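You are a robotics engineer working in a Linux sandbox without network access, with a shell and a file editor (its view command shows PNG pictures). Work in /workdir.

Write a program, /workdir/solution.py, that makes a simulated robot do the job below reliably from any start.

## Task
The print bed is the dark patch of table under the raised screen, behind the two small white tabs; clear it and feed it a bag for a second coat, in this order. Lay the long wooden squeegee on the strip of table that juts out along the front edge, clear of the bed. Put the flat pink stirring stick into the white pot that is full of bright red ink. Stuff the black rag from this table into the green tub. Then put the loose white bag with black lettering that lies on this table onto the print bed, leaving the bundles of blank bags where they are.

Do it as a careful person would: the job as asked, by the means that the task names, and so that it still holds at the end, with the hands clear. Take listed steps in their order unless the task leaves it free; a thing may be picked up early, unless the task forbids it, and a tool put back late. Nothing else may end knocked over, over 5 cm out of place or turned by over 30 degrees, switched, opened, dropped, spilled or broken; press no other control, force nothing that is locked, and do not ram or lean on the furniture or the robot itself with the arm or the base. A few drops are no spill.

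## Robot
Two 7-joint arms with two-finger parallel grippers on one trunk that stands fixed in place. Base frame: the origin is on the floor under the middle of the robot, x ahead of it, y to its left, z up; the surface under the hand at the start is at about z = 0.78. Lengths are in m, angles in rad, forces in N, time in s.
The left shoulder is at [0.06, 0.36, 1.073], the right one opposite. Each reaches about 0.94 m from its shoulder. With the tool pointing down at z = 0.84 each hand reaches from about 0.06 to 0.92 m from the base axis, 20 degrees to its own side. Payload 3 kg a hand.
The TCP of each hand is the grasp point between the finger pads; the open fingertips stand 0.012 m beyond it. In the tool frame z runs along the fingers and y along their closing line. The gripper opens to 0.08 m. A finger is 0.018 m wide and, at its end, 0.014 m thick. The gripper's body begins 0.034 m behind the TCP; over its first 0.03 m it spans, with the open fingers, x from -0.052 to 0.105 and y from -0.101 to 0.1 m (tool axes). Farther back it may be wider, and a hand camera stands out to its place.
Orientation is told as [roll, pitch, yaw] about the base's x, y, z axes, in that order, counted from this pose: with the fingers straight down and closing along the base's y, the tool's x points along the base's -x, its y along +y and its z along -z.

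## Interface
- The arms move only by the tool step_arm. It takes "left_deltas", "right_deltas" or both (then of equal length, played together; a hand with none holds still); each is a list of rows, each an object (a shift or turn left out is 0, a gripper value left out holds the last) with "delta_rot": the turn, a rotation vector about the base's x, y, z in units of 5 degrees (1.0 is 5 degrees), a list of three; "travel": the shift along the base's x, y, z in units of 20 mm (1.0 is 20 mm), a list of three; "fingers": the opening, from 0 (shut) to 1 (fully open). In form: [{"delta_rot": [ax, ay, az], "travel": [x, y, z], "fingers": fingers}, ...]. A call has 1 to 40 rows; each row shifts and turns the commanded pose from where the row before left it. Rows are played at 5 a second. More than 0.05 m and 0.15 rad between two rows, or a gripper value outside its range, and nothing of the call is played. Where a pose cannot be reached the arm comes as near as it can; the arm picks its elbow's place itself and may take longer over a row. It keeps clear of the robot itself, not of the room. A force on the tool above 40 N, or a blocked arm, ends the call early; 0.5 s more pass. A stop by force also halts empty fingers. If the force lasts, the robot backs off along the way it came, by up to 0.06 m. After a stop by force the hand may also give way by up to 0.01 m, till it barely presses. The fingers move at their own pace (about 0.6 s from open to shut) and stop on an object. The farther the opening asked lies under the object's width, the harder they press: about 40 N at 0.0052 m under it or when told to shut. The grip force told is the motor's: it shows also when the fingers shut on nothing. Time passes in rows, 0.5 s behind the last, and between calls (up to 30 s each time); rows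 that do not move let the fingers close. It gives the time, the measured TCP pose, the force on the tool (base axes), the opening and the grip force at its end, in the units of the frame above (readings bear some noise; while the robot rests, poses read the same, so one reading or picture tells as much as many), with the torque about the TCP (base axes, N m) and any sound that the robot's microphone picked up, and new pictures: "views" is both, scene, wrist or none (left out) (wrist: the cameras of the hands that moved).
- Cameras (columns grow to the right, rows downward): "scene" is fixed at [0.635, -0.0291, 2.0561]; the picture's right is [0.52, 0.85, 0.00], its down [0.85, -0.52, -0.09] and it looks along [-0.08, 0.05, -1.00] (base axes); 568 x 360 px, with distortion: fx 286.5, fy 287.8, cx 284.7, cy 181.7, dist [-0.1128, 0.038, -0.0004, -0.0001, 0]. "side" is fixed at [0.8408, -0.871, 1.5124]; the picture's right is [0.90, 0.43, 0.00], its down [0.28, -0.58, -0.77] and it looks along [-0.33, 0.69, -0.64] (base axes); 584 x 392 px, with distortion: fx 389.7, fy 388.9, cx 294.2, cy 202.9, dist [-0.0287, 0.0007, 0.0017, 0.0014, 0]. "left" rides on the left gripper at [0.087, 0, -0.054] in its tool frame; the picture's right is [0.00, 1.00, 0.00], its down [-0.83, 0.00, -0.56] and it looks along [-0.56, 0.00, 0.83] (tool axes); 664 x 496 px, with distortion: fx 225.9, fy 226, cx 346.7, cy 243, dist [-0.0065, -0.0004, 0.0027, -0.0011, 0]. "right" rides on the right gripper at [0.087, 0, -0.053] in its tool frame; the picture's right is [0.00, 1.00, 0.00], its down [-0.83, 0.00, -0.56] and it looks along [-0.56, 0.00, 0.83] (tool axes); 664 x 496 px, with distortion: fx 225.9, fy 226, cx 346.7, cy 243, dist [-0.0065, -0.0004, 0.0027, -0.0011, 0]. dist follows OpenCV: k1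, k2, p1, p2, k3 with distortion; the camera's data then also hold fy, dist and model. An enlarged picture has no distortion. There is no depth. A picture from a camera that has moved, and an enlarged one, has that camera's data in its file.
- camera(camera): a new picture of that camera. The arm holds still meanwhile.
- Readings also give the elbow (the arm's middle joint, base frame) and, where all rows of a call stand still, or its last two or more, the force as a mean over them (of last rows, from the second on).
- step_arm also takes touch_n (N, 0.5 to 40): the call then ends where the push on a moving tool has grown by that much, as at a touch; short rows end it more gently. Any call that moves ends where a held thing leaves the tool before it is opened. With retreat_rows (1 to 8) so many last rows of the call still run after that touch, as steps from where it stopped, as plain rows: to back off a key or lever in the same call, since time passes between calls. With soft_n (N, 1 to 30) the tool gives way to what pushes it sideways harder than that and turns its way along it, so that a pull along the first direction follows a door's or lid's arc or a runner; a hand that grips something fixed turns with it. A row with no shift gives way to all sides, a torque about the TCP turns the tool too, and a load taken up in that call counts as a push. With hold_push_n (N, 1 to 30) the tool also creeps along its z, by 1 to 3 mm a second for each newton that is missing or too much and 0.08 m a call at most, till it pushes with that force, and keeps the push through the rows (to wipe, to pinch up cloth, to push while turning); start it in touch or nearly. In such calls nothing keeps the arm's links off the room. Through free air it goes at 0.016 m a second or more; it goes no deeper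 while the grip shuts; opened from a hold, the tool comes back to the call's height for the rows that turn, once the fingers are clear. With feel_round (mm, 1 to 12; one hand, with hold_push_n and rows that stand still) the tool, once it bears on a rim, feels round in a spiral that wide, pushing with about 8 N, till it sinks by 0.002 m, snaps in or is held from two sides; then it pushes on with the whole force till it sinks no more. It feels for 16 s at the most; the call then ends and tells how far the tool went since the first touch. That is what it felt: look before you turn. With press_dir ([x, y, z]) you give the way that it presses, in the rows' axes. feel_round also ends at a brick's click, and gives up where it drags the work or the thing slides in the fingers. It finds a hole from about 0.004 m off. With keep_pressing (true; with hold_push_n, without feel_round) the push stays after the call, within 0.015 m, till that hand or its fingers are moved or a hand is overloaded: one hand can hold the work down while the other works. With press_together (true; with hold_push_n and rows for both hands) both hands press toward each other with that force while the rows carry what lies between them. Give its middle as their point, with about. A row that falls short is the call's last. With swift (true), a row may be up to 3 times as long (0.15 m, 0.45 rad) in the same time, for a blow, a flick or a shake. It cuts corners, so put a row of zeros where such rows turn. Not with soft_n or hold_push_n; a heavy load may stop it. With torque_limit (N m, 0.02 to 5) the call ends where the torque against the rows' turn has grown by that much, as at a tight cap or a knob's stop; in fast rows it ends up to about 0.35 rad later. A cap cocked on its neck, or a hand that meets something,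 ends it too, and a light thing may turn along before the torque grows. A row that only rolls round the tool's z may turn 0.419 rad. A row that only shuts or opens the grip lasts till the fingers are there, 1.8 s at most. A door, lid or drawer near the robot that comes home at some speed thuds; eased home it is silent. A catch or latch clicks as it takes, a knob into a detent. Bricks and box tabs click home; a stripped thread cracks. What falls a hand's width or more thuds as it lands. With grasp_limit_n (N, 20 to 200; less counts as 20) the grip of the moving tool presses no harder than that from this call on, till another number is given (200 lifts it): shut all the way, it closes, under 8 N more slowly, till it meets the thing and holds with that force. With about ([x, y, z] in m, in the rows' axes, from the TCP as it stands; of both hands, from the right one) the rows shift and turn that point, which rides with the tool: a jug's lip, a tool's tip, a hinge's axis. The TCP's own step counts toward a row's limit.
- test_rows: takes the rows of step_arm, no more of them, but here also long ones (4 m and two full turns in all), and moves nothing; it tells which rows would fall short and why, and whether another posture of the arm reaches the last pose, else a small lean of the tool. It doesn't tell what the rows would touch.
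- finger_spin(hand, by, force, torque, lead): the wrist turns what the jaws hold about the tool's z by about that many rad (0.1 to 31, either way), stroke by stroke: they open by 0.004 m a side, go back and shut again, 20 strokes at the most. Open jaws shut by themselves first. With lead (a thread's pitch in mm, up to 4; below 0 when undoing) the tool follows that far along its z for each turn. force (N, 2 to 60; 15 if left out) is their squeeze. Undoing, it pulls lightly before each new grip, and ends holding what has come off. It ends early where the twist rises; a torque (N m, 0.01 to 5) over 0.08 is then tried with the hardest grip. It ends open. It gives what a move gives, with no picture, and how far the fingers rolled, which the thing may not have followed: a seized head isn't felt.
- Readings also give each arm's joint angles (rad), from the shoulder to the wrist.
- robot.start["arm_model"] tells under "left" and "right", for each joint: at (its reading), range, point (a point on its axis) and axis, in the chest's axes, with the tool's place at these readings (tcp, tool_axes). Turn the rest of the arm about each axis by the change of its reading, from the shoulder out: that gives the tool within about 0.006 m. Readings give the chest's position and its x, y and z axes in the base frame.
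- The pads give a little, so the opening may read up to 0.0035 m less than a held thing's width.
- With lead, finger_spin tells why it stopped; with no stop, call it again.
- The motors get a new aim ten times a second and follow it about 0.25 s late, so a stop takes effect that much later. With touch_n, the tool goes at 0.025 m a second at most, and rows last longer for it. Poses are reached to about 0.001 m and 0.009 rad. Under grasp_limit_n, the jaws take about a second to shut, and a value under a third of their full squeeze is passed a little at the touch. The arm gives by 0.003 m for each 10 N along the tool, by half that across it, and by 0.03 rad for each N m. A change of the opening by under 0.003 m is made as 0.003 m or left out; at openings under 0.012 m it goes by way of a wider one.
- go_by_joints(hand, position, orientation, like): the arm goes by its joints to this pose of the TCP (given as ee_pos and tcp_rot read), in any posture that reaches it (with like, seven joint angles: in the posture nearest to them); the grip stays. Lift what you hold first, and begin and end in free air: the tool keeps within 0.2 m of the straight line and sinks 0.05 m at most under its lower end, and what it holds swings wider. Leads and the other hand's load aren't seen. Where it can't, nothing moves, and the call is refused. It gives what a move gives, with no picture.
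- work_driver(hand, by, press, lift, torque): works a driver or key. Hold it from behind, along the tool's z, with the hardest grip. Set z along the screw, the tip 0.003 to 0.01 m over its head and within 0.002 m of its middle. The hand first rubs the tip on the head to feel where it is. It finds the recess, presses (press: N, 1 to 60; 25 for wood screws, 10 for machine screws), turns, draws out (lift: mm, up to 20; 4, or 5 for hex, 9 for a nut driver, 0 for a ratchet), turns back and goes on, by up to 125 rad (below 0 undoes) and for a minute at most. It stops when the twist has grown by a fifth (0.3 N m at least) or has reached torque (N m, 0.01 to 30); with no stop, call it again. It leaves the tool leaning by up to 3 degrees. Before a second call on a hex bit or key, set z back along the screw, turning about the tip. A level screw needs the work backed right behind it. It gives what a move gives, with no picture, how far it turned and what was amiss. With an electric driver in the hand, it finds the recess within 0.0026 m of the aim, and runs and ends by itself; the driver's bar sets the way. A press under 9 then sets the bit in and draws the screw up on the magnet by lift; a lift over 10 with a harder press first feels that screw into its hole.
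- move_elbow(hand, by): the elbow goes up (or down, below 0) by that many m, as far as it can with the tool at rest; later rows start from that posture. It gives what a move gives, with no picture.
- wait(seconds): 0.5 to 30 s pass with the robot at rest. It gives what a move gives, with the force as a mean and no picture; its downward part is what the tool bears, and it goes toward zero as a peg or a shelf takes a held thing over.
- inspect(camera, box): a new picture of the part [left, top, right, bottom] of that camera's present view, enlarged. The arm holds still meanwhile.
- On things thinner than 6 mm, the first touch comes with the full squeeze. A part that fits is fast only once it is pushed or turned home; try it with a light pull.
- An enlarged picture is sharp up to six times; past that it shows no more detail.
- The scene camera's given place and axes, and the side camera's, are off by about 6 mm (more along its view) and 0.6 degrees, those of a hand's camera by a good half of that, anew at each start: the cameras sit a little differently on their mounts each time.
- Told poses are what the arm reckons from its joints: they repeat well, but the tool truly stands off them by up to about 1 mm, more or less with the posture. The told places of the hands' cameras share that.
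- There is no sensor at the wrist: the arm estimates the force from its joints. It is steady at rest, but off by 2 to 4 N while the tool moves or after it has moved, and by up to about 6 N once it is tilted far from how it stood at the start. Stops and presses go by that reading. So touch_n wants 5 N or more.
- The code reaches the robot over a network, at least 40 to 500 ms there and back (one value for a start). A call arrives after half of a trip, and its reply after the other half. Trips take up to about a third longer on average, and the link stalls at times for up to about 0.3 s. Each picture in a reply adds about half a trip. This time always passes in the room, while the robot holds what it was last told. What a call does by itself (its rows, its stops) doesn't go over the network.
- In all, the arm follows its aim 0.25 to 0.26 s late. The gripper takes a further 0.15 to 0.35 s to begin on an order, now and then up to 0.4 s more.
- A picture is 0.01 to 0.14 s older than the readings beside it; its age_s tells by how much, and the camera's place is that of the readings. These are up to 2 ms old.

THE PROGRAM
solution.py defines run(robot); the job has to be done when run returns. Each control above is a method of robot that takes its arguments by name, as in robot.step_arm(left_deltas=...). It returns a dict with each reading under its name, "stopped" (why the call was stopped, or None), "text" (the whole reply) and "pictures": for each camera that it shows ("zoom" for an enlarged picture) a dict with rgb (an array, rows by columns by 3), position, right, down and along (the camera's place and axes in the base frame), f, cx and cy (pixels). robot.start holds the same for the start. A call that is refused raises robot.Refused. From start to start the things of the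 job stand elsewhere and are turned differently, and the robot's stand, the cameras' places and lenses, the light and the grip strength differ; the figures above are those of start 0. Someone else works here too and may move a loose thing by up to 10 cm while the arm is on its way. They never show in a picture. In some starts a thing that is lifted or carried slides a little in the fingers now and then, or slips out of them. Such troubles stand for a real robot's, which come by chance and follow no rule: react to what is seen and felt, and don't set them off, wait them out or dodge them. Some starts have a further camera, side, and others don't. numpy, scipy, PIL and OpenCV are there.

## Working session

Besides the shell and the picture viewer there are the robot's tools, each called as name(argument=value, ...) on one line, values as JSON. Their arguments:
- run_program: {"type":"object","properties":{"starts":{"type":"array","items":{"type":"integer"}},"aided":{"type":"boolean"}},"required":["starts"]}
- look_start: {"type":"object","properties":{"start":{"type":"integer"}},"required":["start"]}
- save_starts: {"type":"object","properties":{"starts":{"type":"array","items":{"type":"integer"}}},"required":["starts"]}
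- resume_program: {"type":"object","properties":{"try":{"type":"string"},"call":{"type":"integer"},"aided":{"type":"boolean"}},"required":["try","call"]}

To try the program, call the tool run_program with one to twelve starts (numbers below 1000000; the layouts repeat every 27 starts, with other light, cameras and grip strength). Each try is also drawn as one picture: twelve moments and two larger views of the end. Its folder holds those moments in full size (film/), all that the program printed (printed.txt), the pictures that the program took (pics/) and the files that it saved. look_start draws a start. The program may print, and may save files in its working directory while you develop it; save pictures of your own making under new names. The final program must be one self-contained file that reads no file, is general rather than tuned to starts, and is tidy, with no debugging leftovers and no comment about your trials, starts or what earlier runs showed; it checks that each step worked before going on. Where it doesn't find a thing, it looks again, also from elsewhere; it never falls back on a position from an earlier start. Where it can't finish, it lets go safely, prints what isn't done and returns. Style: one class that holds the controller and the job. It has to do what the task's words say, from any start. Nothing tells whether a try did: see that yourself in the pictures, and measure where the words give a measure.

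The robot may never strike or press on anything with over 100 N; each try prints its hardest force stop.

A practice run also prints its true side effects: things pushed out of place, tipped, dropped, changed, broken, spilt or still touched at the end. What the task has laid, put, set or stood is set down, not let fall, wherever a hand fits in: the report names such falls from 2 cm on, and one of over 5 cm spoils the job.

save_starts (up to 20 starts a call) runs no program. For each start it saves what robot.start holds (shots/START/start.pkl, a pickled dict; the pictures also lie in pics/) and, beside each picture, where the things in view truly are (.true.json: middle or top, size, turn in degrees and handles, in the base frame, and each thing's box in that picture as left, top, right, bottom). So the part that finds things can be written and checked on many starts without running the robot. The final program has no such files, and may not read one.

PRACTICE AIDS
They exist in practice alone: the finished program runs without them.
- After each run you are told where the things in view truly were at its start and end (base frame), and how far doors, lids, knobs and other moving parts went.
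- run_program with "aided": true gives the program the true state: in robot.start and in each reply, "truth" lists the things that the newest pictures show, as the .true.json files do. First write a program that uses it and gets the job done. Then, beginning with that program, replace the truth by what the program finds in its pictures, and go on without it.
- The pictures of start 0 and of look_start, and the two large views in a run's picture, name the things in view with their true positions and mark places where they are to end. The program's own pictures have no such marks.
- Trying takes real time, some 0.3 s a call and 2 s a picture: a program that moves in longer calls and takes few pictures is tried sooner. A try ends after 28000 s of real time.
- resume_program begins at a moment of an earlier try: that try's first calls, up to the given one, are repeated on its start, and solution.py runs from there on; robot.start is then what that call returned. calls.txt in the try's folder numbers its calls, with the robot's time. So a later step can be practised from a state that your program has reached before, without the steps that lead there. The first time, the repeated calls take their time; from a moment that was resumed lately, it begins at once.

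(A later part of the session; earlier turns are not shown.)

```bash
cd /workdir && sed -n 1240,1600p solution.py
```

```text
    def dip_options(self, hand, in_hand):
        """(cost, bearing) for the ways to dip a stick so held, the best first."""
        bearings = np.arange(0, 2 * PI, PI / 12)
        high, low = np.swapaxes([self.dip(bearing, in_hand) for bearing in bearings], 0, 1)
        room = self.room(hand, low, skip=["stick"])
        cost = 0.5 * np.max([strain(hand, poses) for poses in (low, high, low @ shift(z=-0.06))], 0)
        cost += 10 * np.maximum(0.03 - room, 0)
        cost += 0.1 * (1 - np.cos(bearings - yaw_of(self.table)))
        outward = self.at["pot"][:2, 3] - SHOULDER[hand][:2]
        cost += 0.2 * (1 - np.cos(bearings - np.arctan2(outward[1], outward[0])))
        return [(cost[i], bearings[i]) for i in np.argsort(cost)
                if np.isfinite(cost[i]) and room[i] > 0.008]

    def plan_stick(self):
        """The fingers take one end and slant toward the other, so the stick can be stood on end."""
        slants = [*grid(PI, (0, 10, 20, 30, 36, 42)), *grid(0, (0, -8, -16))]
        holds = [(0.02 * abs(30 - abs(lean)) + 15 * inset + 0.035 * abs(skew),
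                  turn("z", end) @ touching(inset - STICK[0] / 2, 0, yaw + skew * DEG, lean * DEG))
                 for end, inset, skew, (yaw, lean)
                 in product((0, PI), (0.017, 0.03, 0.045), spread(30, 5), slants)]
        options = []
        for cost, hand, grasp in self.grasp_options("stick", holds, STICK_OPENING)[:30]:
            in_hand = relative(grasp, self.squared_stick(grasp))
            options += [(cost + more, hand, grasp, self.dip(bearing, in_hand)[0])
                        for more, bearing in self.dip_options(hand, in_hand)[:6:2]]
        return self.choose("stick", options, self.stick_points(), 0.06)

    def stick_in_hand(self, view, hand, in_hand):
        """The stick's pose in the tool's frame as the view shows it: it may have swung or slid."""
        look, pinch = {**SHAPES["stick"][0], "margin": 0.002}, shift(z=0.007)

        def poses(moves):
            return np.array([pinch @ turn("y", swing) @ shift(0, aside, -pinch[2, 3]) @ in_hand
                             @ shift(slide) for swing, slide, aside in moves])

        def score(moves):
            match, sight = likeness(view, look, self.pose(hand) @ poses(moves))
            return (match / np.maximum(sight, 0.7) - 0.08 * ramp(np.abs(moves[:, 0]), 0, 0.15)
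                    - 5 * np.abs(moves[:, 1]))

        seeds = grid(spread(1.6, 33), spread(0.02, 5), spread(0.006, 7))
        move = search(score, seeds, (0.1, 0.01, 0.002), tries=2)[None]
        return poses(move)[0] if score(move)[0] > 0.35 else in_hand

    def lower_into_pot(self, hand, in_hand):
        """Brings the held stick down to the bottom of the pot, as pot and stick now are."""
        for _ in range(5):
            for _, bearing in self.dip_options(hand, in_hand)[:8]:
                if self.can_follow(hand, *self.dip(bearing, in_hand)):
                    break
            else:
                raise Setback("the stick cannot be brought to the pot")
            planned = self.dip(bearing, in_hand)[0]
            view = self.look_over(hand, "pot", planned)
            self.check_hold(hand, 0.008)
            in_hand = self.stick_in_hand(view, hand, in_hand)
            self.holding[hand] = carried(in_hand, self.stick_points())
            high, low = self.dip(bearing, in_hand)
            if gap(planned, high)[0] > 0.025:
                continue
            self.travel(hand, high)
            self.check_hold(hand, 0.008)
            short, pot = self.feel(hand, raised(low, -0.008), force=5.0), self.at["pot"]
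            self.check_hold(hand, 0.008)
            in_field = field_margin(self.pose(hand), carried(pot, np.array([(0, 0, POT[2])]))) > 0.1
            seen = not in_field or self.note(self.view(hand), "pot")
            if short < 0.04 and seen and gap(pot, self.at["pot"])[0] < 0.025:
                return
            self.move(hand, high, step=0.02)
        raise Setback("the stick did not go into the pot")

    def stick_is_in_pot(self, view):
        """Whether pink runs from within the pot out over its rim; notes which way it leans."""
        best = 0.0, 0.0
        for bearing, foot in grid(np.arange(0, 2 * PI, PI / 18), (-0.033, -0.015, 0)):
            slant = np.arctan2(POT[2], POT[0] - foot)
            stick = self.at["pot"] @ turn("z", bearing) @ shift(foot) @ turn("y", -slant)
            points = carried(stick, grid(np.linspace(0.085, 0.165, 12), spread(0.007, 3), 0.003))
            pink = np.multiply(*sample(view, "pink", points)).reshape(2, 6, 3).max(2).mean(1)
            best = max(best, (pink.min(), bearing))
        self.dipped = best[0] > 0.5
        self.at["pot"] = self.at["pot"] @ turn("z", best[1])
        return self.dipped

    def pot_stick(self):
        self.seek("pot", "tub")
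        if "stick" not in self.at:
            if self.stick_is_in_pot(self.look_over(self.nearer_hand("pot"), "pot")):
                return True
            self.seek("stick")
        hand, grasp, _ = self.approach("stick", self.plan_stick, STICK_OPENING, 0.05)
        self.move(hand, raised(grasp, 0.02))
        if self.feel(hand, raised(grasp, -0.008)) > 0.022:
            raise Setback("the fingers met something beside the stick")
        self.move(hand, raised(self.pose(hand), 0.0007))
        self.at["stick"] = self.squared_stick(self.pose(hand))
        in_hand = self.take(hand, "stick", self.stick_points(), 0.012, 0.034)
        holds_wide_end = self.width(hand) > 0.023
        if holds_wide_end != (self.free_end(in_hand) < 0):
            in_hand = in_hand @ turn("z", PI)
        self.move(hand, raised(self.pose(hand), 0.06), step=0.02)
        self.check_hold(hand, 0.008)
        self.lower_into_pot(hand, in_hand)
        self.release(hand, 0.06)
        self.move(hand, self.pose(hand) @ shift(z=-0.06), step=0.02)
        view = self.view(hand)
        self.move(hand, drawn_in(hand, raised(self.pose(hand), 0.06)))
        return self.note(view, "pot") and self.stick_is_in_pot(view)

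    # ------------------------------------------------------------------ the rag

    @staticmethod
    def rag_points():
        return grid(spread(0.06, 3), spread(0.06, 3), -0.055)

    def stuff_options(self, hand):
        """(cost, pose) with the fingers in the tub's mouth, as deep as the hand lets them."""
        x, y = self.at["tub"][:2, 3]
        choices = grid(np.arange(0, 2 * PI, PI / 12), np.arange(0, 41, 8) * DEG)
        poses = np.array([tool(x, y, TABLE_Z + TUB[2], yaw, lean) for yaw, lean in choices])
        body = carried(poses, HAND_POINTS)
        over_rim = np.hypot(body[..., 0] - x, body[..., 1] - y) < TUB[0] + 0.05
        depth = np.where(over_rim, body[..., 2], np.inf).min(1) - TABLE_Z - TUB[2] - 0.007
        poses[:, 2, 3] -= depth
        room = self.room(hand, poses, skip=["tub"])
        cost = 0.5 * np.maximum(strain(hand, poses), strain(hand, raised(poses, 0.12))) - 25 * depth
        cost += 0.05 * np.abs(to_polar(hand, poses)[:, 3]) + 10 * np.maximum(0.03 - room, 0)
        return [(cost[i], poses[i]) for i in np.argsort(cost)
                if np.isfinite(cost[i]) and room[i] > 0.004]

    def plan_rag(self):
        """The rag is pinched up in its middle, best so that its long side is gathered."""
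        holds = [(0.3 * abs(np.cos(yaw)) + 0.01 * abs(lean) + 10 * np.hypot(x, y),
                  tool(x, y, FINGERTIP + 0.004, yaw, lean * DEG))
                 for yaw, lean, (x, y) in product(np.arange(0, 2 * PI, PI / 4), (0, 15, 28),
                                                  grid(spread(0.025, 3), spread(0.02, 3)))]
        stuffing = {hand: self.stuff_options(hand) for hand in SIDE}
        options = [(cost + more, hand, grasp, raised(pose, 0.12))
                   for cost, hand, grasp in self.grasp_options("rag", holds)
                   for more, pose in stuffing[hand][:3]]
        return self.choose("rag", options, self.rag_points(), 0.12)

    def over_tub(self, hand):
        """Brings the hand above the tub as it now stands; gives the pose inside it."""
        for _ in range(6):
            for _, inside in self.stuff_options(hand)[:8]:
                if self.can_follow(hand, raised(inside, 0.12), inside):
                    break
            else:
                raise Setback("the hand cannot be brought to the tub")
            tub = self.at["tub"]
            self.look_over(hand, "tub", raised(inside, 0.12))
            if gap(tub, self.at["tub"])[0] < 0.008:
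                inside = shift(*(self.at["tub"] - tub)[:3, 3]) @ inside
                self.travel(hand, raised(inside, 0.095))
                return inside
        raise Setback("the tub is not seen in the same place twice")

    def tuck_in(self, hand, way):
        """Pinches the rag where it hangs from the rim, on that side, and draws it off."""
        aside = shift(*0.04 * way)
        for _, inside in self.stuff_options(hand):
            near = aside @ inside
            if (abs(inside[:3, 1] @ way) < 0.4 and self.room(hand, near[None], skip=["tub"])[0] > 0
                    and self.can_follow(hand, raised(inside, 0.08), raised(near, 0.05), near)):
                self.travel(hand, raised(inside, 0.08), opening=0.04)
                self.move(hand, raised(near, 0.05))
                self.feel(hand, near, force=7.0)
                self.fingers(hand, 0)
                self.play(hand, [shift(*-0.05 * way) @ self.pose(hand)], 0.008, 0.03)
                self.fingers(hand, 0.02, 0.04, 0.04, 0.04)
                self.move(hand, raised(self.pose(hand), 0.07), step=0.015)
                return

    def rag_is_in_tub(self, hand):
        """Whether the rag lies in the tub; what has caught on the rim is tucked in first."""
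        ways = np.c_[circle(1, 48), np.zeros(48)]
        for tucks_left in (2, 1, 0):
            view, middle = self.look_over(hand, "tub"), self.at["tub"][:3, 3] + (0, 0, TUB[2])
            covered = np.min([np.multiply(*sample(view, "black", middle + (TUB[0] + out) * ways))
                              for out in (-0.007, -0.002, 0.003)], 0) > 0.5
            if covered.sum() < 2 or not tucks_left:
                break
            self.tuck_in(hand, ways[np.argmax(ways @ (covered @ ways))])
        hollow = middle + grid(spread(0.03, 7), spread(0.03, 7), -TUB[2] / 2)
        return covered.sum() < 6 and np.multiply(*sample(view, "black", hollow)).mean() > 0.2

    def stuff_rag(self):
        self.seek("pot", "tub")
        if "rag" not in self.at:
            if self.rag_is_in_tub(self.nearer_hand("tub")):
                return True
            self.seek("rag")
        hand, grasp, _ = self.approach("rag", self.plan_rag, OPEN, 0.07)
        self.move(hand, raised(grasp, 0.03))
        self.feel(hand, raised(grasp, -0.01))
        self.fingers(hand, 0)
        self.take(hand, "rag", self.rag_points(), 0.0008, 0.03)
        self.move(hand, drawn_in(hand, raised(self.pose(hand), 0.12)), step=0.02)
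        self.check_hold(hand, 0.0008)
        inside = self.over_tub(hand)
        self.check_hold(hand, 0.0008)
        self.feel(hand, inside, force=8.0)
        self.release(hand, 0.05)
        self.move(hand, raised(self.pose(hand), 0.07), step=0.015)
        return self.rag_is_in_tub(hand)

    # ------------------------------------------------------------------ the bag

    def bag_place(self):
        """The bag's (x, y, yaw) on the table, and that which it is to have."""
        place = place_of(relative(self.table, self.at["bag"]))
        return place, np.array([0.003, 0, place[2] + wrap(PI - 2 * place[2]) / 2])

    def bag_is_within(self, distance, angle):
        x, y, yaw = np.subtract(*self.bag_place())
        return np.hypot(x, y) < distance and abs(yaw) < angle

    def bag_grips(self):
        """(spot, opening, step between the hand's yaws) to press on, all well off the wet print.

        Shut fingertips tow the bag like a trailer; open ones also hold its heading.
        """
        front = -BAG[0] / 2
        grips = [((front + 0.045, y), 0.0, PI / 6) for y in (-0.135, -0.075, 0.075, 0.135)]
        grips += [((front + 0.115, y), 0.0, PI / 6) for y in spread(0.125, 5)]
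        grips += [((front + 0.115, y), OPEN, PI) for y in spread(0.06, 3)]
        grips += [((front + 0.09, y), OPEN, PI / 6) for y in spread(0.12, 2)]
        if self.bag_is_within(0.08, 12 * DEG):
            grips += [((-front - 0.1, y), OPEN, PI / 6) for y in spread(0.12, 3)]
        return grips

    def stroke_options(self):
        """(cost, hand, grip, lean, course, costs along it); the bag is led wide of the tabs."""
        start, goal = self.bag_place()
        edges = np.vstack([grid(-BAG[0] / 2, spread(BAG[1] / 2 + 0.025, 2), 0.06),
                           grid(BAG[0] * np.array([-0.25, 0, 0.5]), spread(BAG[1] / 2, 2), 0.06)])
        tabs = np.array([self.block(*TAB_ROW)])
        options, blocks = [], np.vstack([self.blocks(), tabs])
        for grip in self.bag_grips():
            spot, opening, _ = grip
            if opening:
                courses, costs = slide_course(start, goal, spot)
            else:
                courses, costs = tow_courses(start, goal + (LANE, 0, 0), spot)
            bags = self.table @ frames(courses.reshape(-1, 3), 0).reshape(*courses.shape[:2], 4, 4)
            tips = carried(bags, np.array([(*spot, 0)]))[..., 0, :]
            slope = (self.draped(tips) - tips)[..., 2]
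            trouble = (2 * np.maximum(-clearance(carried(bags, edges), blocks).min(-1), 0)
                       + 20 * np.maximum(slope - (0 if opening else 0.012), 0))
            x, y, yaw = np.moveaxis(courses - goal, -1, 0)
            costs += (np.hypot(x - LANE * ramp(y, 0, 0.1), 0.4 * yaw) + 0.4 * np.abs(y)
                      + np.maximum(y - 0.46, 0) + np.maximum.accumulate(trouble, 1)
                      + 0.01 * (spot[0] > 0))
            barred = clearance(tips, tabs) < 0.03 + opening / 2
            for hand, (lean, reach) in product(SIDE, ((0, 0.785), (12, 0.825), (24, 0.855))):
                beyond = np.linalg.norm((tips - SHOULDER[hand])[..., :2], axis=-1) > reach
                total = np.where((barred | beyond).cumsum(1) > 0, np.inf, costs + lean ** 2 / 9000)
                best = np.argmin(total.min(1))
                if total[best].min() < total[best, 0] - 0.005:
                    options.append((total.min(), hand, grip, lean * DEG, bags[best], total[best]))
        return cheapest(options)

    def plan_stroke(self):
        """The hand, where it presses, and the (opening, poses) with which it gains the most."""
        strokes = []
        for _, hand, (spot, opening, step), lean, course, costs in self.stroke_options()[:20]:
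            for yaw in np.arange(0, 2 * PI, step):
                poses = course @ touching(*spot, yaw, lean)
                tension = np.maximum.accumulate(strain(hand, poses))
                if np.isfinite(tension[1]):
                    blocked = (self.room(hand, poses, opening=opening) < 0.003).cumsum() > 0
                    total = np.where(blocked, np.inf, costs + 0.004 * tension)
                    if total.min() < total[0] - 0.005:
                        cost = total.min() + 0.02 * self.misgivings(poses[0])
                        strokes.append((cost, hand, opening, poses[:np.argmin(total) + 1]))
        for _, hand, opening, poses in cheapest(strokes)[:12]:
            above = drawn_in(hand, raised(poses[0], 0.16))
            if self.can_follow(hand, above, *poses[::4], poses[-1]):
                return hand, poses[0], (opening, poses)
        return None

    def draw_bag(self):
        """One stroke with the fingertips pressed on the bag; gives the hand that made it."""
        hand, press, (opening, stroke) = self.approach("bag", self.plan_stroke, OPEN, 0.16)
        self.move(hand, raised(press, 0.06), opening=opening)
        if self.feel(hand, raised(press, -0.008)) > 0.055:
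            raise Setback("the fingertips did not come down on the bag")
        start = self.pose(hand)
        errors = np.linspace(1, 0, len(stroke))[:, None] * (start - stroke[0])[:3, 3]
        stops = [shift(*error[:2], start[2, 3] - pose[2, 3]) @ pose
                 for pose, error in zip(stroke, errors)]
        push = 8 if opening else 5
        self.play(hand, stops[1:], 0.02, 0.08, hold_push_n=push, press_dir=[0, 0, -1])
        moved = self.pose(hand) @ relative(start, self.at["bag"])
        self.at["bag"] = frame(*place_of(moved), TABLE_Z)
        self.move(hand, raised(self.pose(hand), 0.06), step=0.02)
        return hand

    def feed_bag(self):
        """Slides the bag onto the bed under the fingertips, so that it stays flat and unsmeared."""
        self.seek("bag", "pot", "tub")
        while self.strokes_left and not self.bag_is_within(0.015, 3 * DEG):
            self.strokes_left -= 1
            hand = self.draw_bag()
            if self.bag_is_within(0.03, 6 * DEG) or not self.strokes_left:
                self.look_over(hand, "bag")
        return self.bag_is_within(0.035, 7 * DEG)

    # ------------------------------------------------------------------ the job

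    def review(self):
        """Looks over the table once more and puts right what has been moved since."""
        self.park()
        known = dict(self.at)
        self.glance("scene", ("squeegee", "bag"))
        for name, pose in known.items():
            if self.at[name] is not pose:
                self.at[name] = pose
                self.look_over(self.nearer_hand(name), name)
        return self.lay_squeegee() and self.feed_bag()

    def persist(self, what, step, name):
        """Tries a step till it is seen to be done; after a setback its thing is sought anew."""
        for _ in range(8):
            self.aim = None
            try:
                if step():
                    return True
            except Setback as setback:
                print(f"{what}: {setback}")
                if self.aim is not None:
                    self.failed_aims.append(self.aim)
                self.withdraw()
                self.at.pop(name, None)
        return False

    def withdraw(self):
        for _ in range(5):
            try:
                return self.let_go()
            except Setback as setback:
                print(f"taking the hands clear: {setback}")

    def work(self):
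        steps = [("finding the things", self.take_stock, None),
                 ("laying the squeegee on the front strip", self.lay_squeegee, "squeegee"),
                 ("putting the stick into the red ink", self.pot_stick, "stick"),
                 ("stuffing the rag into the green tub", self.stuff_rag, "rag"),
                 ("putting the bag onto the print bed", self.feed_bag, "bag"),
                 ("checking that all has stayed in place", self.review, "squeegee")]
        while steps and self.persist(*steps[0]):
            print("Done:", steps.pop(0)[0])
        self.withdraw()
        for what, _, _ in steps:
            print("Not done:", what)


def run(robot):
    PrintBedJob(robot).work()
```

run_program(starts=[200,201,202,203,204,205,206,207,208,209,210,211], aided=false)

```text
start 200: the program ran to its end; ended at 321 s after 142 calls; force stops 0; side effects: none; picture: runs/037_start200/film.png
truly, at the start (base frame, m): long squeegee middle [0.614, -0.038, 0.79], turned -59.0 degrees; table front strip top [0.325, -0.545, 0.78], turned -90.0 degrees; pink ink stirrer middle [0.886, 0.039, 0.783], turned 138.0 degrees; red ink pot middle [0.432, -0.029, 0.828], turned 90.0 degrees; black rag middle [0.709, -0.282, 0.789], its own corners [[0.641, -0.334, 0.78], [0.773, -0.339, 0.78], [0.78, -0.217, 0.78], [0.628, -0.218, 0.784]], 72% lying open; green tub middle [0.423, -0.492, 0.835], turned 15.0 degrees; freshly printed carrier bag middle [0.713, 0.463, 0.812], its own corners [[0.742, 0.805, 0.819], [0.391, 0.38, 0.78], [0.681, 0.13, 0.78], [1.033, 0.545, 0.782]], 100% lying open; print bed top [0.742, -0.093, 0.78], turned -90.0 degrees; lid middle [0.727, -0.516, 1.008], turned 4.0 degrees; large thinner bottle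 middle [0.727, -0.516, 0.896], turned 4.0 degrees; green ink pot middle [0.625, -0.55, 0.828], turned -50.0 degrees
truly, at the end (base frame, m): long squeegee middle [0.316, -0.227, 0.79], turned -90.0 degrees; table front strip top [0.325, -0.545, 0.78], turned -90.0 degrees; pink ink stirrer middle [0.418, -0.017, 0.854], turned 145.0 degrees; red ink pot middle [0.431, -0.029, 0.828], turned 90.0 degrees; black rag middle [0.43, -0.502, 0.806], its own corners [[0.452, -0.541, 0.796], [0.453, -0.48, 0.803], [0.387, -0.519, 0.784], [0.39, -0.512, 0.785]], 29% lying open; green tub middle [0.423, -0.492, 0.835], turned 15.0 degrees; freshly printed carrier bag middle [0.741, -0.09, 0.78], its own corners [[0.54, 0.189, 0.78], [0.541, -0.37, 0.78], [0.941, -0.37, 0.78], [0.94, 0.19, 0.78]], 100% lying open; print bed top [0.742, -0.093, 0.78], turned -90.0 degrees
truly, parts that move: printing screen turns from 0 (shut) to 100 (open) degrees: 100 at the start, 100 to 100 on the way, 100 at the end; middle wing screw turns from 0 (shut) to 180 (open) degrees: -0 at the start, -0 to -0 on the way, -0 at the end; right wing screw turns from 0 (shut) to 180 (open) degrees: -0 at the start, -0 to -0 on the way, -0 at the end
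Done: finding the things
Done: laying the squeegee on the front strip
putting the stick into the red ink: the fingers did not get hold of the stick
Done: putting the stick into the red ink
Done: stuffing the rag into the green tub
Done: putting the bag onto the print bed
Done: checking that all has stayed in place

start 201: the program ran to its end; ended at 250 s after 125 calls; force stops 0; side effects: none; picture: runs/037_start201/film.png
truly, at the start (base frame, m): long squeegee middle [0.571, -0.12, 0.822], turned -24.0 degrees; table front strip top [0.325, -0.645, 0.78], turned -90.0 degrees; pink ink stirrer middle [0.872, -0.2, 0.783], turned 168.0 degrees; red ink pot middle [0.317, -0.093, 0.828], turned 79.0 degrees; black rag middle [0.709, -0.382, 0.789], its own corners [[0.64, -0.434, 0.78], [0.773, -0.439, 0.78], [0.78, -0.318, 0.78], [0.628, -0.318, 0.784]], 72% lying open; green tub middle [0.264, -0.312, 0.835], turned 94.0 degrees; freshly printed carrier bag middle [0.713, 0.363, 0.812], its own corners [[0.742, 0.705, 0.819], [0.391, 0.28, 0.78], [0.681, 0.03, 0.78], [1.033, 0.445, 0.782]], 100% lying open; print bed top [0.742, -0.193, 0.78], turned -90.0 degrees; lid middle [0.727, -0.616, 1.008], turned 4.0 degrees
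truly, at the end (base frame, m): long squeegee middle [0.337, -0.559, 0.79], turned -92.0 degrees; table front strip top [0.325, -0.645, 0.78], turned -90.0 degrees; pink ink stirrer middle [0.303, -0.104, 0.854], turned -149.0 degrees; red ink pot middle [0.317, -0.093, 0.828], turned 79.0 degrees; black rag middle [0.257, -0.306, 0.803], its own corners [[0.226, -0.335, 0.816], [0.28, -0.365, 0.784], [0.251, -0.322, 0.785], [0.208, -0.31, 0.785]], 26% lying open; green tub middle [0.264, -0.312, 0.835], turned 94.0 degrees; freshly printed carrier bag middle [0.747, -0.191, 0.781], its own corners [[0.535, 0.08, 0.78], [0.561, -0.478, 0.78], [0.958, -0.462, 0.78], [0.935, 0.097, 0.78]], 100% lying open; print bed top [0.742, -0.193, 0.78], turned -90.0 degrees
truly, parts that move: printing screen turns from 0 (shut) to 100 (open) degrees: 100 at the start, 100 to 100 on the way, 100 at the end; right wing screw turns from 0 (shut) to 180 (open) degrees: -0 at the start, -0 to -0 on the way, -0 at the end
Done: finding the things
Done: laying the squeegee on the front strip
Done: putting the stick into the red ink
Done: stuffing the rag into the green tub
Done: putting the bag onto the print bed
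Done: checking that all has stayed in place

start 202: the program ran to its end; ended at 283 s after 125 calls; force stops 0; side effects: none; picture: runs/037_start202/film.png
truly, at the start (base frame, m): long squeegee middle [0.825, 0.03, 0.821], turned 14.0 degrees; table front strip top [0.375, -0.595, 0.78], turned -90.0 degrees; pink ink stirrer middle [0.88, -0.206, 0.783], turned -156.0 degrees; red ink pot middle [0.324, -0.045, 0.828], turned 96.0 degrees; black rag middle [0.759, -0.332, 0.789], its own corners [[0.69, -0.384, 0.78], [0.823, -0.389, 0.78], [0.83, -0.268, 0.78], [0.678, -0.268, 0.784]], 72% lying open; green tub middle [0.484, -0.281, 0.835], turned 131.0 degrees; freshly printed carrier bag middle [0.763, 0.413, 0.812], its own corners [[0.792, 0.755, 0.819], [0.441, 0.33, 0.78], [0.731, 0.08, 0.78], [1.083, 0.495, 0.782]], 100% lying open; print bed top [0.792, -0.143, 0.78], turned -90.0 degrees; lid middle [0.777, -0.566, 1.008], turned 4.0 degrees; large thinner bottle middle [0.777, -0.566, 0.896], turned 4.0 degrees
truly, at the end (base frame, m): long squeegee middle [0.366, -0.551, 0.79], turned -87.0 degrees; table front strip top [0.375, -0.595, 0.78], turned -90.0 degrees; pink ink stirrer middle [0.309, -0.054, 0.854], turned -149.0 degrees; red ink pot middle [0.324, -0.045, 0.828], turned 96.0 degrees; black rag middle [0.486, -0.281, 0.821], its own corners [[0.448, -0.324, 0.784], [0.518, -0.326, 0.784], [0.495, -0.226, 0.784], [0.483, -0.239, 0.784]], 25% lying open; green tub middle [0.484, -0.281, 0.835], turned 131.0 degrees; freshly printed carrier bag middle [0.799, -0.14, 0.78], its own corners [[0.607, 0.146, 0.78], [0.592, -0.414, 0.78], [0.99, -0.426, 0.78], [1.006, 0.134, 0.78]], 100% lying open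; print bed top [0.792, -0.143, 0.78], turned -90.0 degrees
truly, parts that move: printing screen turns from 0 (shut) to 100 (open) degrees: 100 at the start, 100 to 100 on the way, 100 at the end; left wing screw turns from 0 (shut) to 180 (open) degrees: -0 at the start, -0 to -0 on the way, -0 at the end; middle wing screw turns from 0 (shut) to 180 (open) degrees: -0 at the start, -0 to -0 on the way, -0 at the end; right wing screw turns from 0 (shut) to 180 (open) degrees: -0 at the start, -0 to -0 on the way, -0 at the end
Done: finding the things
Done: laying the squeegee on the front strip
Done: putting the stick into the red ink
Done: stuffing the rag into the green tub
Done: putting the bag onto the print bed
Done: checking that all has stayed in place

start 203: the program ran to its end; ended at 255 s after 121 calls; force stops 0; side effects: none; picture: runs/037_start203/film.png
truly, at the start (base frame, m): long squeegee middle [0.746, -0.128, 0.821], turned 6.0 degrees; table front strip top [0.375, -0.545, 0.78], turned -90.0 degrees; pink ink stirrer middle [0.861, 0.074, 0.783], turned 30.0 degrees; red ink pot middle [0.361, -0.007, 0.828], turned 11.0 degrees; black rag middle [0.759, -0.282, 0.789], its own corners [[0.691, -0.334, 0.78], [0.823, -0.339, 0.78], [0.83, -0.217, 0.78], [0.678, -0.218, 0.784]], 72% lying open; green tub middle [0.364, -0.316, 0.835], turned 64.0 degrees; freshly printed carrier bag middle [0.763, 0.463, 0.812], its own corners [[0.792, 0.805, 0.819], [0.441, 0.38, 0.78], [0.731, 0.13, 0.78], [1.083, 0.545, 0.782]], 100% lying open; print bed top [0.792, -0.093, 0.78], turned -90.0 degrees; lid middle [0.777, -0.516, 1.008], turned 4.0 degrees
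truly, at the end (base frame, m): long squeegee middle [0.387, -0.714, 0.79], turned 90.0 degrees; table front strip top [0.375, -0.545, 0.78], turned -90.0 degrees; pink ink stirrer middle [0.344, -0.015, 0.854], turned 28.0 degrees; red ink pot middle [0.361, -0.007, 0.828], turned 11.0 degrees; black rag middle [0.362, -0.331, 0.815], its own corners [[0.342, -0.36, 0.788], [0.409, -0.354, 0.812], [0.372, -0.293, 0.784], [0.348, -0.294, 0.785]], 23% lying open; green tub middle [0.364, -0.316, 0.835], turned 64.0 degrees; freshly printed carrier bag middle [0.797, -0.094, 0.78], its own corners [[0.595, 0.184, 0.78], [0.599, -0.376, 0.78], [0.999, -0.373, 0.78], [0.995, 0.187, 0.78]], 100% lying open; print bed top [0.792, -0.093, 0.78], turned -90.0 degrees
truly, parts that move: printing screen turns from 0 (shut) to 100 (open) degrees: 100 at the start, 100 to 100 on the way, 100 at the end
Done: finding the things
Done: laying the squeegee on the front strip
Done: putting the stick into the red ink
Done: stuffing the rag into the green tub
Done: putting the bag onto the print bed
Done: checking that all has stayed in place

start 204: the program ran to its end; ended at 325 s after 131 calls; force stops 0; side effects: none; picture: runs/037_start204/film.png
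truly, at the start (base frame, m): long squeegee middle [0.676, 0.148, 0.821], turned -1.0 degrees; table front strip top [0.325, -0.445, 0.78], turned -90.0 degrees; pink ink stirrer middle [0.924, 0.14, 0.783], turned 26.0 degrees; red ink pot middle [0.454, 0.075, 0.828], turned 79.0 degrees; black rag middle [0.709, -0.182, 0.789], its own corners [[0.64, -0.234, 0.78], [0.773, -0.239, 0.78], [0.78, -0.118, 0.78], [0.628, -0.118, 0.784]], 72% lying open; green tub middle [0.347, -0.222, 0.835], turned -134.0 degrees; freshly printed carrier bag middle [0.713, 0.563, 0.812], its own corners [[0.742, 0.905, 0.819], [0.391, 0.48, 0.78], [0.681, 0.23, 0.78], [1.033, 0.645, 0.782]], 100% lying open; print bed top [0.742, 0.007, 0.78], turned -90.0 degrees; lid middle [0.727, -0.416, 1.008], turned 4.0 degrees
truly, at the end (base frame, m): long squeegee middle [0.323, 0.028, 0.79], turned -90.0 degrees; table front strip top [0.325, -0.445, 0.78], turned -90.0 degrees; pink ink stirrer middle [0.436, 0.071, 0.855], turned 2.0 degrees; red ink pot middle [0.455, 0.075, 0.828], turned 78.0 degrees; black rag middle [0.345, -0.221, 0.812], its own corners [[0.317, -0.186, 0.785], [0.316, -0.259, 0.784], [0.399, -0.197, 0.801], [0.357, -0.173, 0.784]], 30% lying open; green tub middle [0.347, -0.222, 0.835], turned -134.0 degrees; freshly printed carrier bag middle [0.752, 0.0, 0.78], its own corners [[0.552, 0.28, 0.78], [0.551, -0.278, 0.78], [0.951, -0.281, 0.78], [0.952, 0.279, 0.78]], 100% lying open; print bed top [0.742, 0.007, 0.78], turned -90.0 degrees
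truly, parts that move: printing screen turns from 0 (shut) to 100 (open) degrees: 100 at the start, 100 to 100 on the way, 100 at the end
Done: finding the things
Done: laying the squeegee on the front strip
Done: putting the stick into the red ink
Done: stuffing the rag into the green tub
Done: putting the bag onto the print bed
Done: checking that all has stayed in place

start 205: the program ran to its end; ended at 274 s after 128 calls; force stops 0; side effects: none; picture: runs/037_start205/film.png
truly, at the start (base frame, m): long squeegee middle [0.75, -0.201, 0.821], turned 13.0 degrees; table front strip top [0.375, -0.595, 0.78], turned -90.0 degrees; pink ink stirrer middle [0.819, -0.02, 0.783], turned -49.0 degrees; red ink pot middle [0.381, -0.011, 0.828], turned -180.0 degrees; black rag middle [0.759, -0.332, 0.789], its own corners [[0.691, -0.384, 0.78], [0.823, -0.389, 0.78], [0.83, -0.267, 0.78], [0.678, -0.268, 0.784]], 72% lying open; green tub middle [0.389, -0.657, 0.835], turned 135.0 degrees; freshly printed carrier bag middle [0.763, 0.413, 0.812], its own corners [[0.792, 0.755, 0.819], [0.441, 0.33, 0.78], [0.731, 0.08, 0.78], [1.083, 0.495, 0.782]], 100% lying open; print bed top [0.792, -0.143, 0.78], turned -90.0 degrees; lid middle [0.777, -0.566, 1.008], turned 4.0 degrees; large thinner bottle middle [0.777, -0.566, 0.896], turned 4.0 degrees; green ink pot middle [0.675, -0.6, 0.828], turned -50.0 degrees
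truly, at the end (base frame, m): long squeegee middle [0.367, -0.283, 0.79], turned 90.0 degrees; table front strip top [0.375, -0.595, 0.78], turned -90.0 degrees; pink ink stirrer middle [0.365, -0.002, 0.854], turned -31.0 degrees; red ink pot middle [0.381, -0.011, 0.828], turned -180.0 degrees; black rag middle [0.388, -0.651, 0.805], its own corners [[0.444, -0.676, 0.799], [0.39, -0.601, 0.805], [0.345, -0.625, 0.856], [0.348, -0.694, 0.784]], 34% lying open; green tub middle [0.389, -0.657, 0.835], turned 135.0 degrees; freshly printed carrier bag middle [0.799, -0.158, 0.78], its own corners [[0.599, 0.122, 0.78], [0.599, -0.438, 0.78], [0.999, -0.438, 0.78], [0.999, 0.122, 0.78]], 100% lying open; print bed top [0.792, -0.143, 0.78], turned -90.0 degrees
truly, parts that move: printing screen turns from 0 (shut) to 100 (open) degrees: 100 at the start, 100 to 100 on the way, 100 at the end; middle wing screw turns from 0 (shut) to 180 (open) degrees: -0 at the start, -0 to -0 on the way, -0 at the end; right wing screw turns from 0 (shut) to 180 (open) degrees: -0 at the start, -0 to -0 on the way, -0 at the end; left wing screw turns from 0 (shut) to 180 (open) degrees: -0 at the start, -0 to -0 on the way, -0 at the end
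Done: finding the things
Done: laying the squeegee on the front strip
Done: putting the stick into the red ink
Done: stuffing the rag into the green tub
Done: putting the bag onto the print bed
Done: checking that all has stayed in place

start 206: the program ran to its end; ended at 360 s after 172 calls; force stops 0; side effects: none; picture: runs/037_start206/film.png
truly, at the start (base frame, m): long squeegee middle [0.566, -0.09, 0.821], turned -146.0 degrees; table front strip top [0.325, -0.645, 0.78], turned -90.0 degrees; pink ink stirrer middle [0.937, -0.115, 0.783], turned -157.0 degrees; red ink pot middle [0.334, 0.011, 0.828], turned -147.0 degrees; black rag middle [0.709, -0.382, 0.789], its own corners [[0.641, -0.434, 0.78], [0.773, -0.439, 0.78], [0.78, -0.317, 0.78], [0.628, -0.318, 0.784]], 72% lying open; green tub middle [0.453, -0.406, 0.835], turned -98.0 degrees; freshly printed carrier bag middle [0.713, 0.363, 0.812], its own corners [[0.742, 0.705, 0.819], [0.391, 0.28, 0.78], [0.681, 0.03, 0.78], [1.033, 0.445, 0.782]], 100% lying open; print bed top [0.742, -0.193, 0.78], turned -90.0 degrees; lid middle [0.727, -0.616, 1.008], turned 4.0 degrees; large thinner bottle middle [0.727, -0.616, 0.896], turned 4.0 degrees; green ink pot middle [0.625, -0.65, 0.828], turned -50.0 degrees
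truly, at the end (base frame, m): long squeegee middle [0.285, -0.246, 0.79], turned -89.0 degrees; table front strip top [0.325, -0.645, 0.78], turned -90.0 degrees; pink ink stirrer middle [0.322, 0.02, 0.854], turned 150.0 degrees; red ink pot middle [0.336, 0.01, 0.828], turned -147.0 degrees; black rag middle [0.457, -0.412, 0.813], its own corners [[0.403, -0.434, 0.787], [0.454, -0.461, 0.784], [0.498, -0.377, 0.788], [0.425, -0.409, 0.788]], 24% lying open; green tub middle [0.453, -0.406, 0.835], turned -98.0 degrees; freshly printed carrier bag middle [0.749, -0.188, 0.78], its own corners [[0.54, 0.086, 0.78], [0.558, -0.474, 0.78], [0.958, -0.461, 0.78], [0.939, 0.099, 0.78]], 100% lying open; print bed top [0.742, -0.193, 0.78], turned -90.0 degrees
truly, parts that move: left wing screw turns from 0 (shut) to 180 (open) degrees: -0 at the start, -0 to -0 on the way, -0 at the end; printing screen turns from 0 (shut) to 100 (open) degrees: 100 at the start, 100 to 100 on the way, 100 at the end
Done: finding the things
Done: laying the squeegee on the front strip
putting the stick into the red ink: what the right hand held has slipped out of it
putting the stick into the red ink: what the right hand held has slipped out of it
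Done: putting the stick into the red ink
Done: stuffing the rag into the green tub
Done: putting the bag onto the print bed
Done: checking that all has stayed in place

start 207: the program ran to its end; ended at 273 s after 140 calls; force stops 0; side effects: none; picture: runs/037_start207/film.png
truly, at the start (base frame, m): long squeegee middle [0.58, -0.074, 0.822], turned 126.0 degrees; table front strip top [0.325, -0.595, 0.78], turned -90.0 degrees; pink ink stirrer middle [0.818, -0.069, 0.783], turned 36.0 degrees; red ink pot middle [0.324, -0.138, 0.828], turned -51.0 degrees; black rag middle [0.709, -0.332, 0.789], its own corners [[0.641, -0.384, 0.78], [0.773, -0.389, 0.78], [0.78, -0.267, 0.78], [0.628, -0.268, 0.784]], 72% lying open; green tub middle [0.42, -0.413, 0.835], turned 150.0 degrees; freshly printed carrier bag middle [0.713, 0.413, 0.812], its own corners [[0.742, 0.755, 0.819], [0.391, 0.33, 0.78], [0.681, 0.08, 0.78], [1.033, 0.495, 0.782]], 100% lying open; print bed top [0.742, -0.143, 0.78], turned -90.0 degrees; lid middle [0.727, -0.566, 1.008], turned 4.0 degrees; large thinner bottle middle [0.727, -0.566, 0.896], turned 4.0 degrees; green ink pot middle [0.625, -0.6, 0.828], turned -50.0 degrees
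truly, at the end (base frame, m): long squeegee middle [0.333, -0.757, 0.79], turned 90.0 degrees; table front strip top [0.325, -0.595, 0.78], turned -90.0 degrees; pink ink stirrer middle [0.309, -0.15, 0.854], turned 34.0 degrees; red ink pot middle [0.324, -0.138, 0.828], turned -51.0 degrees; black rag middle [0.424, -0.417, 0.815], its own corners [[0.38, -0.373, 0.791], [0.379, -0.452, 0.785], [0.463, -0.435, 0.784], [0.466, -0.394, 0.784]], 26% lying open; green tub middle [0.42, -0.413, 0.835], turned 150.0 degrees; freshly printed carrier bag middle [0.741, -0.146, 0.78], its own corners [[0.54, 0.133, 0.78], [0.543, -0.426, 0.78], [0.942, -0.425, 0.78], [0.94, 0.135, 0.78]], 100% lying open; print bed top [0.742, -0.143, 0.78], turned -90.0 degrees
truly, parts that move: left wing screw turns from 0 (shut) to 180 (open) degrees: -0 at the start, -0 to -0 on the way, -0 at the end; printing screen turns from 0 (shut) to 100 (open) degrees: 100 at the start, 100 to 100 on the way, 100 at the end; middle wing screw turns from 0 (shut) to 180 (open) degrees: -0 at the start, -0 to -0 on the way, -0 at the end; right wing screw turns from 0 (shut) to 180 (open) degrees: -0 at the start, -0 to -0 on the way, -0 at the end
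Done: finding the things
Done: laying the squeegee on the front strip
Done: putting the stick into the red ink
Done: stuffing the rag into the green tub
Done: putting the bag onto the print bed
Done: checking that all has stayed in place

start 208: the program ran to its end; ended at 294 s after 136 calls; force stops 0; side effects: none; picture: runs/037_start208/film.png
truly, at the start (base frame, m): long squeegee middle [0.725, -0.229, 0.821], turned -2.0 degrees; table front strip top [0.375, -0.595, 0.78], turned -90.0 degrees; pink ink stirrer middle [0.761, -0.081, 0.783], turned -60.0 degrees; red ink pot middle [0.485, -0.044, 0.828], turned 171.0 degrees; black rag middle [0.759, -0.332, 0.789], its own corners [[0.691, -0.384, 0.78], [0.823, -0.389, 0.78], [0.83, -0.267, 0.78], [0.678, -0.268, 0.784]], 72% lying open; green tub middle [0.391, -0.6, 0.835], turned -64.0 degrees; freshly printed carrier bag middle [0.763, 0.413, 0.812], its own corners [[0.792, 0.755, 0.819], [0.441, 0.33, 0.78], [0.731, 0.08, 0.78], [1.083, 0.495, 0.782]], 100% lying open; print bed top [0.792, -0.143, 0.78], turned -90.0 degrees; lid middle [0.777, -0.566, 1.008], turned 4.0 degrees; large thinner bottle middle [0.777, -0.566, 0.896], turned 4.0 degrees; green ink pot middle [0.675, -0.6, 0.828], turned -50.0 degrees
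truly, at the end (base frame, m): long squeegee middle [0.367, -0.279, 0.79], turned 90.0 degrees; table front strip top [0.375, -0.595, 0.78], turned -90.0 degrees; pink ink stirrer middle [0.469, -0.054, 0.854], turned 32.0 degrees; red ink pot middle [0.485, -0.044, 0.828], turned 171.0 degrees; black rag middle [0.391, -0.597, 0.821], its own corners [[0.351, -0.621, 0.787], [0.377, -0.654, 0.784], [0.424, -0.568, 0.784], [0.427, -0.558, 0.784]], 23% lying open; green tub middle [0.391, -0.6, 0.835], turned -64.0 degrees; freshly printed carrier bag middle [0.796, -0.152, 0.78], its own corners [[0.598, 0.129, 0.78], [0.595, -0.431, 0.78], [0.995, -0.433, 0.78], [0.998, 0.127, 0.78]], 100% lying open; print bed top [0.792, -0.143, 0.78], turned -90.0 degrees
truly, parts that move: printing screen turns from 0 (shut) to 100 (open) degrees: 100 at the start, 100 to 100 on the way, 100 at the end
Done: finding the things
Done: laying the squeegee on the front strip
Done: putting the stick into the red ink
Done: stuffing the rag into the green tub
Done: putting the bag onto the print bed
Done: checking that all has stayed in place

start 209: the program ran to its end; ended at 242 s after 114 calls; force stops 0; side effects: none; picture: runs/037_start209/film.png
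truly, at the start (base frame, m): long squeegee middle [0.542, -0.035, 0.821], turned 32.0 degrees; table front strip top [0.325, -0.545, 0.78], turned -90.0 degrees; pink ink stirrer middle [0.831, 0.028, 0.783], turned 29.0 degrees; red ink pot middle [0.287, 0.057, 0.828], turned 169.0 degrees; black rag middle [0.709, -0.282, 0.789], its own corners [[0.641, -0.334, 0.78], [0.773, -0.339, 0.78], [0.78, -0.217, 0.78], [0.628, -0.218, 0.784]], 72% lying open; green tub middle [0.307, -0.31, 0.835], turned -169.0 degrees; freshly printed carrier bag middle [0.713, 0.463, 0.812], its own corners [[0.742, 0.805, 0.819], [0.391, 0.38, 0.78], [0.681, 0.13, 0.78], [1.033, 0.545, 0.782]], 100% lying open; print bed top [0.742, -0.093, 0.78], turned -90.0 degrees; lid middle [0.727, -0.516, 1.008], turned 4.0 degrees; large thinner bottle middle [0.727, -0.516, 0.896], turned 4.0 degrees
truly, at the end (base frame, m): long squeegee middle [0.277, -0.63, 0.79], turned 91.0 degrees; table front strip top [0.325, -0.545, 0.78], turned -90.0 degrees; pink ink stirrer middle [0.275, 0.043, 0.854], turned 49.0 degrees; red ink pot middle [0.287, 0.057, 0.828], turned 169.0 degrees; black rag middle [0.3, -0.315, 0.804], its own corners [[0.257, -0.282, 0.81], [0.294, -0.366, 0.808], [0.335, -0.333, 0.784], [0.288, -0.295, 0.785]], 26% lying open; green tub middle [0.307, -0.31, 0.835], turned -169.0 degrees; freshly printed carrier bag middle [0.739, -0.094, 0.78], its own corners [[0.544, 0.189, 0.78], [0.534, -0.37, 0.78], [0.934, -0.378, 0.78], [0.944, 0.182, 0.78]], 100% lying open; print bed top [0.742, -0.093, 0.78], turned -90.0 degrees
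truly, parts that move: printing screen turns from 0 (shut) to 100 (open) degrees: 100 at the start, 100 to 100 on the way, 100 at the end
Done: finding the things
Done: laying the squeegee on the front strip
Done: putting the stick into the red ink
Done: stuffing the rag into the green tub
Done: putting the bag onto the print bed
Done: checking that all has stayed in place

start 210: the program ran to its end; ended at 314 s after 146 calls; force stops 0; side effects: none; picture: runs/037_start210/film.png
truly, at the start (base frame, m): long squeegee middle [0.551, 0.032, 0.822], turned -29.0 degrees; table front strip top [0.325, -0.545, 0.78], turned -90.0 degrees; pink ink stirrer middle [0.844, -0.008, 0.783], turned 15.0 degrees; red ink pot middle [0.316, -0.081, 0.828], turned -96.0 degrees; black rag middle [0.709, -0.282, 0.789], its own corners [[0.64, -0.334, 0.78], [0.773, -0.339, 0.78], [0.78, -0.218, 0.78], [0.628, -0.218, 0.784]], 72% lying open; green tub middle [0.276, -0.449, 0.835], turned -86.0 degrees; freshly printed carrier bag middle [0.713, 0.463, 0.812], its own corners [[0.742, 0.805, 0.819], [0.391, 0.38, 0.78], [0.681, 0.13, 0.78], [1.033, 0.545, 0.782]], 100% lying open; print bed top [0.742, -0.093, 0.78], turned -90.0 degrees; lid middle [0.727, -0.516, 1.008], turned 4.0 degrees
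truly, at the end (base frame, m): long squeegee middle [0.338, -0.744, 0.79], turned -89.0 degrees; table front strip top [0.325, -0.545, 0.78], turned -90.0 degrees; pink ink stirrer middle [0.302, -0.095, 0.855], turned 34.0 degrees; red ink pot middle [0.316, -0.081, 0.828], turned -96.0 degrees; black rag middle [0.268, -0.45, 0.801], its own corners [[0.218, -0.45, 0.809], [0.24, -0.492, 0.786], [0.32, -0.421, 0.793], [0.273, -0.409, 0.784]], 30% lying open; green tub middle [0.276, -0.449, 0.835], turned -86.0 degrees; freshly printed carrier bag middle [0.754, -0.095, 0.78], its own corners [[0.554, 0.186, 0.78], [0.554, -0.374, 0.78], [0.953, -0.375, 0.78], [0.954, 0.185, 0.78]], 100% lying open; print bed top [0.742, -0.093, 0.78], turned -90.0 degrees
truly, parts that move: printing screen turns from 0 (shut) to 100 (open) degrees: 100 at the start, 100 to 100 on the way, 100 at the end
Done: finding the things
Done: laying the squeegee on the front strip
Done: putting the stick into the red ink
Done: stuffing the rag into the green tub
Done: putting the bag onto the print bed
Done: checking that all has stayed in place

start 211: the program ran to its end; ended at 391 s after 183 calls; force stops 0; side effects: none; picture: runs/037_start211/film.png
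truly, at the start (base frame, m): long squeegee middle [0.732, -0.029, 0.821], turned -154.0 degrees; table front strip top [0.325, -0.445, 0.78], turned -90.0 degrees; pink ink stirrer middle [0.896, 0.144, 0.783], turned 126.0 degrees; red ink pot middle [0.31, 0.207, 0.828], turned -122.0 degrees; black rag middle [0.709, -0.182, 0.789], its own corners [[0.64, -0.234, 0.78], [0.773, -0.239, 0.78], [0.78, -0.118, 0.78], [0.628, -0.118, 0.784]], 72% lying open; green tub middle [0.426, -0.089, 0.835], turned -110.0 degrees; freshly printed carrier bag middle [0.713, 0.563, 0.812], its own corners [[0.742, 0.905, 0.819], [0.391, 0.48, 0.78], [0.681, 0.23, 0.78], [1.033, 0.645, 0.782]], 100% lying open; print bed top [0.742, 0.007, 0.78], turned -90.0 degrees; lid middle [0.727, -0.416, 1.008], turned 4.0 degrees; large thinner bottle middle [0.727, -0.416, 0.896], turned 4.0 degrees
truly, at the end (base frame, m): long squeegee middle [0.334, -0.36, 0.79], turned -91.0 degrees; table front strip top [0.325, -0.445, 0.78], turned -90.0 degrees; pink ink stirrer middle [0.299, 0.193, 0.854], turned -133.0 degrees; red ink pot middle [0.31, 0.207, 0.828], turned -122.0 degrees; black rag middle [0.426, -0.083, 0.817], its own corners [[0.392, -0.121, 0.79], [0.423, -0.142, 0.784], [0.477, -0.062, 0.804], [0.435, -0.047, 0.784]], 22% lying open; green tub middle [0.426, -0.089, 0.835], turned -110.0 degrees; freshly printed carrier bag middle [0.742, 0.006, 0.78], its own corners [[0.542, 0.285, 0.78], [0.542, -0.274, 0.78], [0.942, -0.274, 0.78], [0.942, 0.286, 0.78]], 100% lying open; print bed top [0.742, 0.007, 0.78], turned -90.0 degrees
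truly, parts that move: printing screen turns from 0 (shut) to 100 (open) degrees: 100 at the start, 100 to 100 on the way, 100 at the end; middle wing screw turns from 0 (shut) to 180 (open) degrees: -0 at the start, -0 to -0 on the way, -0 at the end
Done: finding the things
Done: laying the squeegee on the front strip
putting the stick into the red ink: what the left hand held has slipped out of it
putting the stick into the red ink: what the left hand held has slipped out of it
Done: putting the stick into the red ink
Done: stuffing the rag into the green tub
Done: putting the bag onto the print bed
Done: checking that all has stayed in place
```

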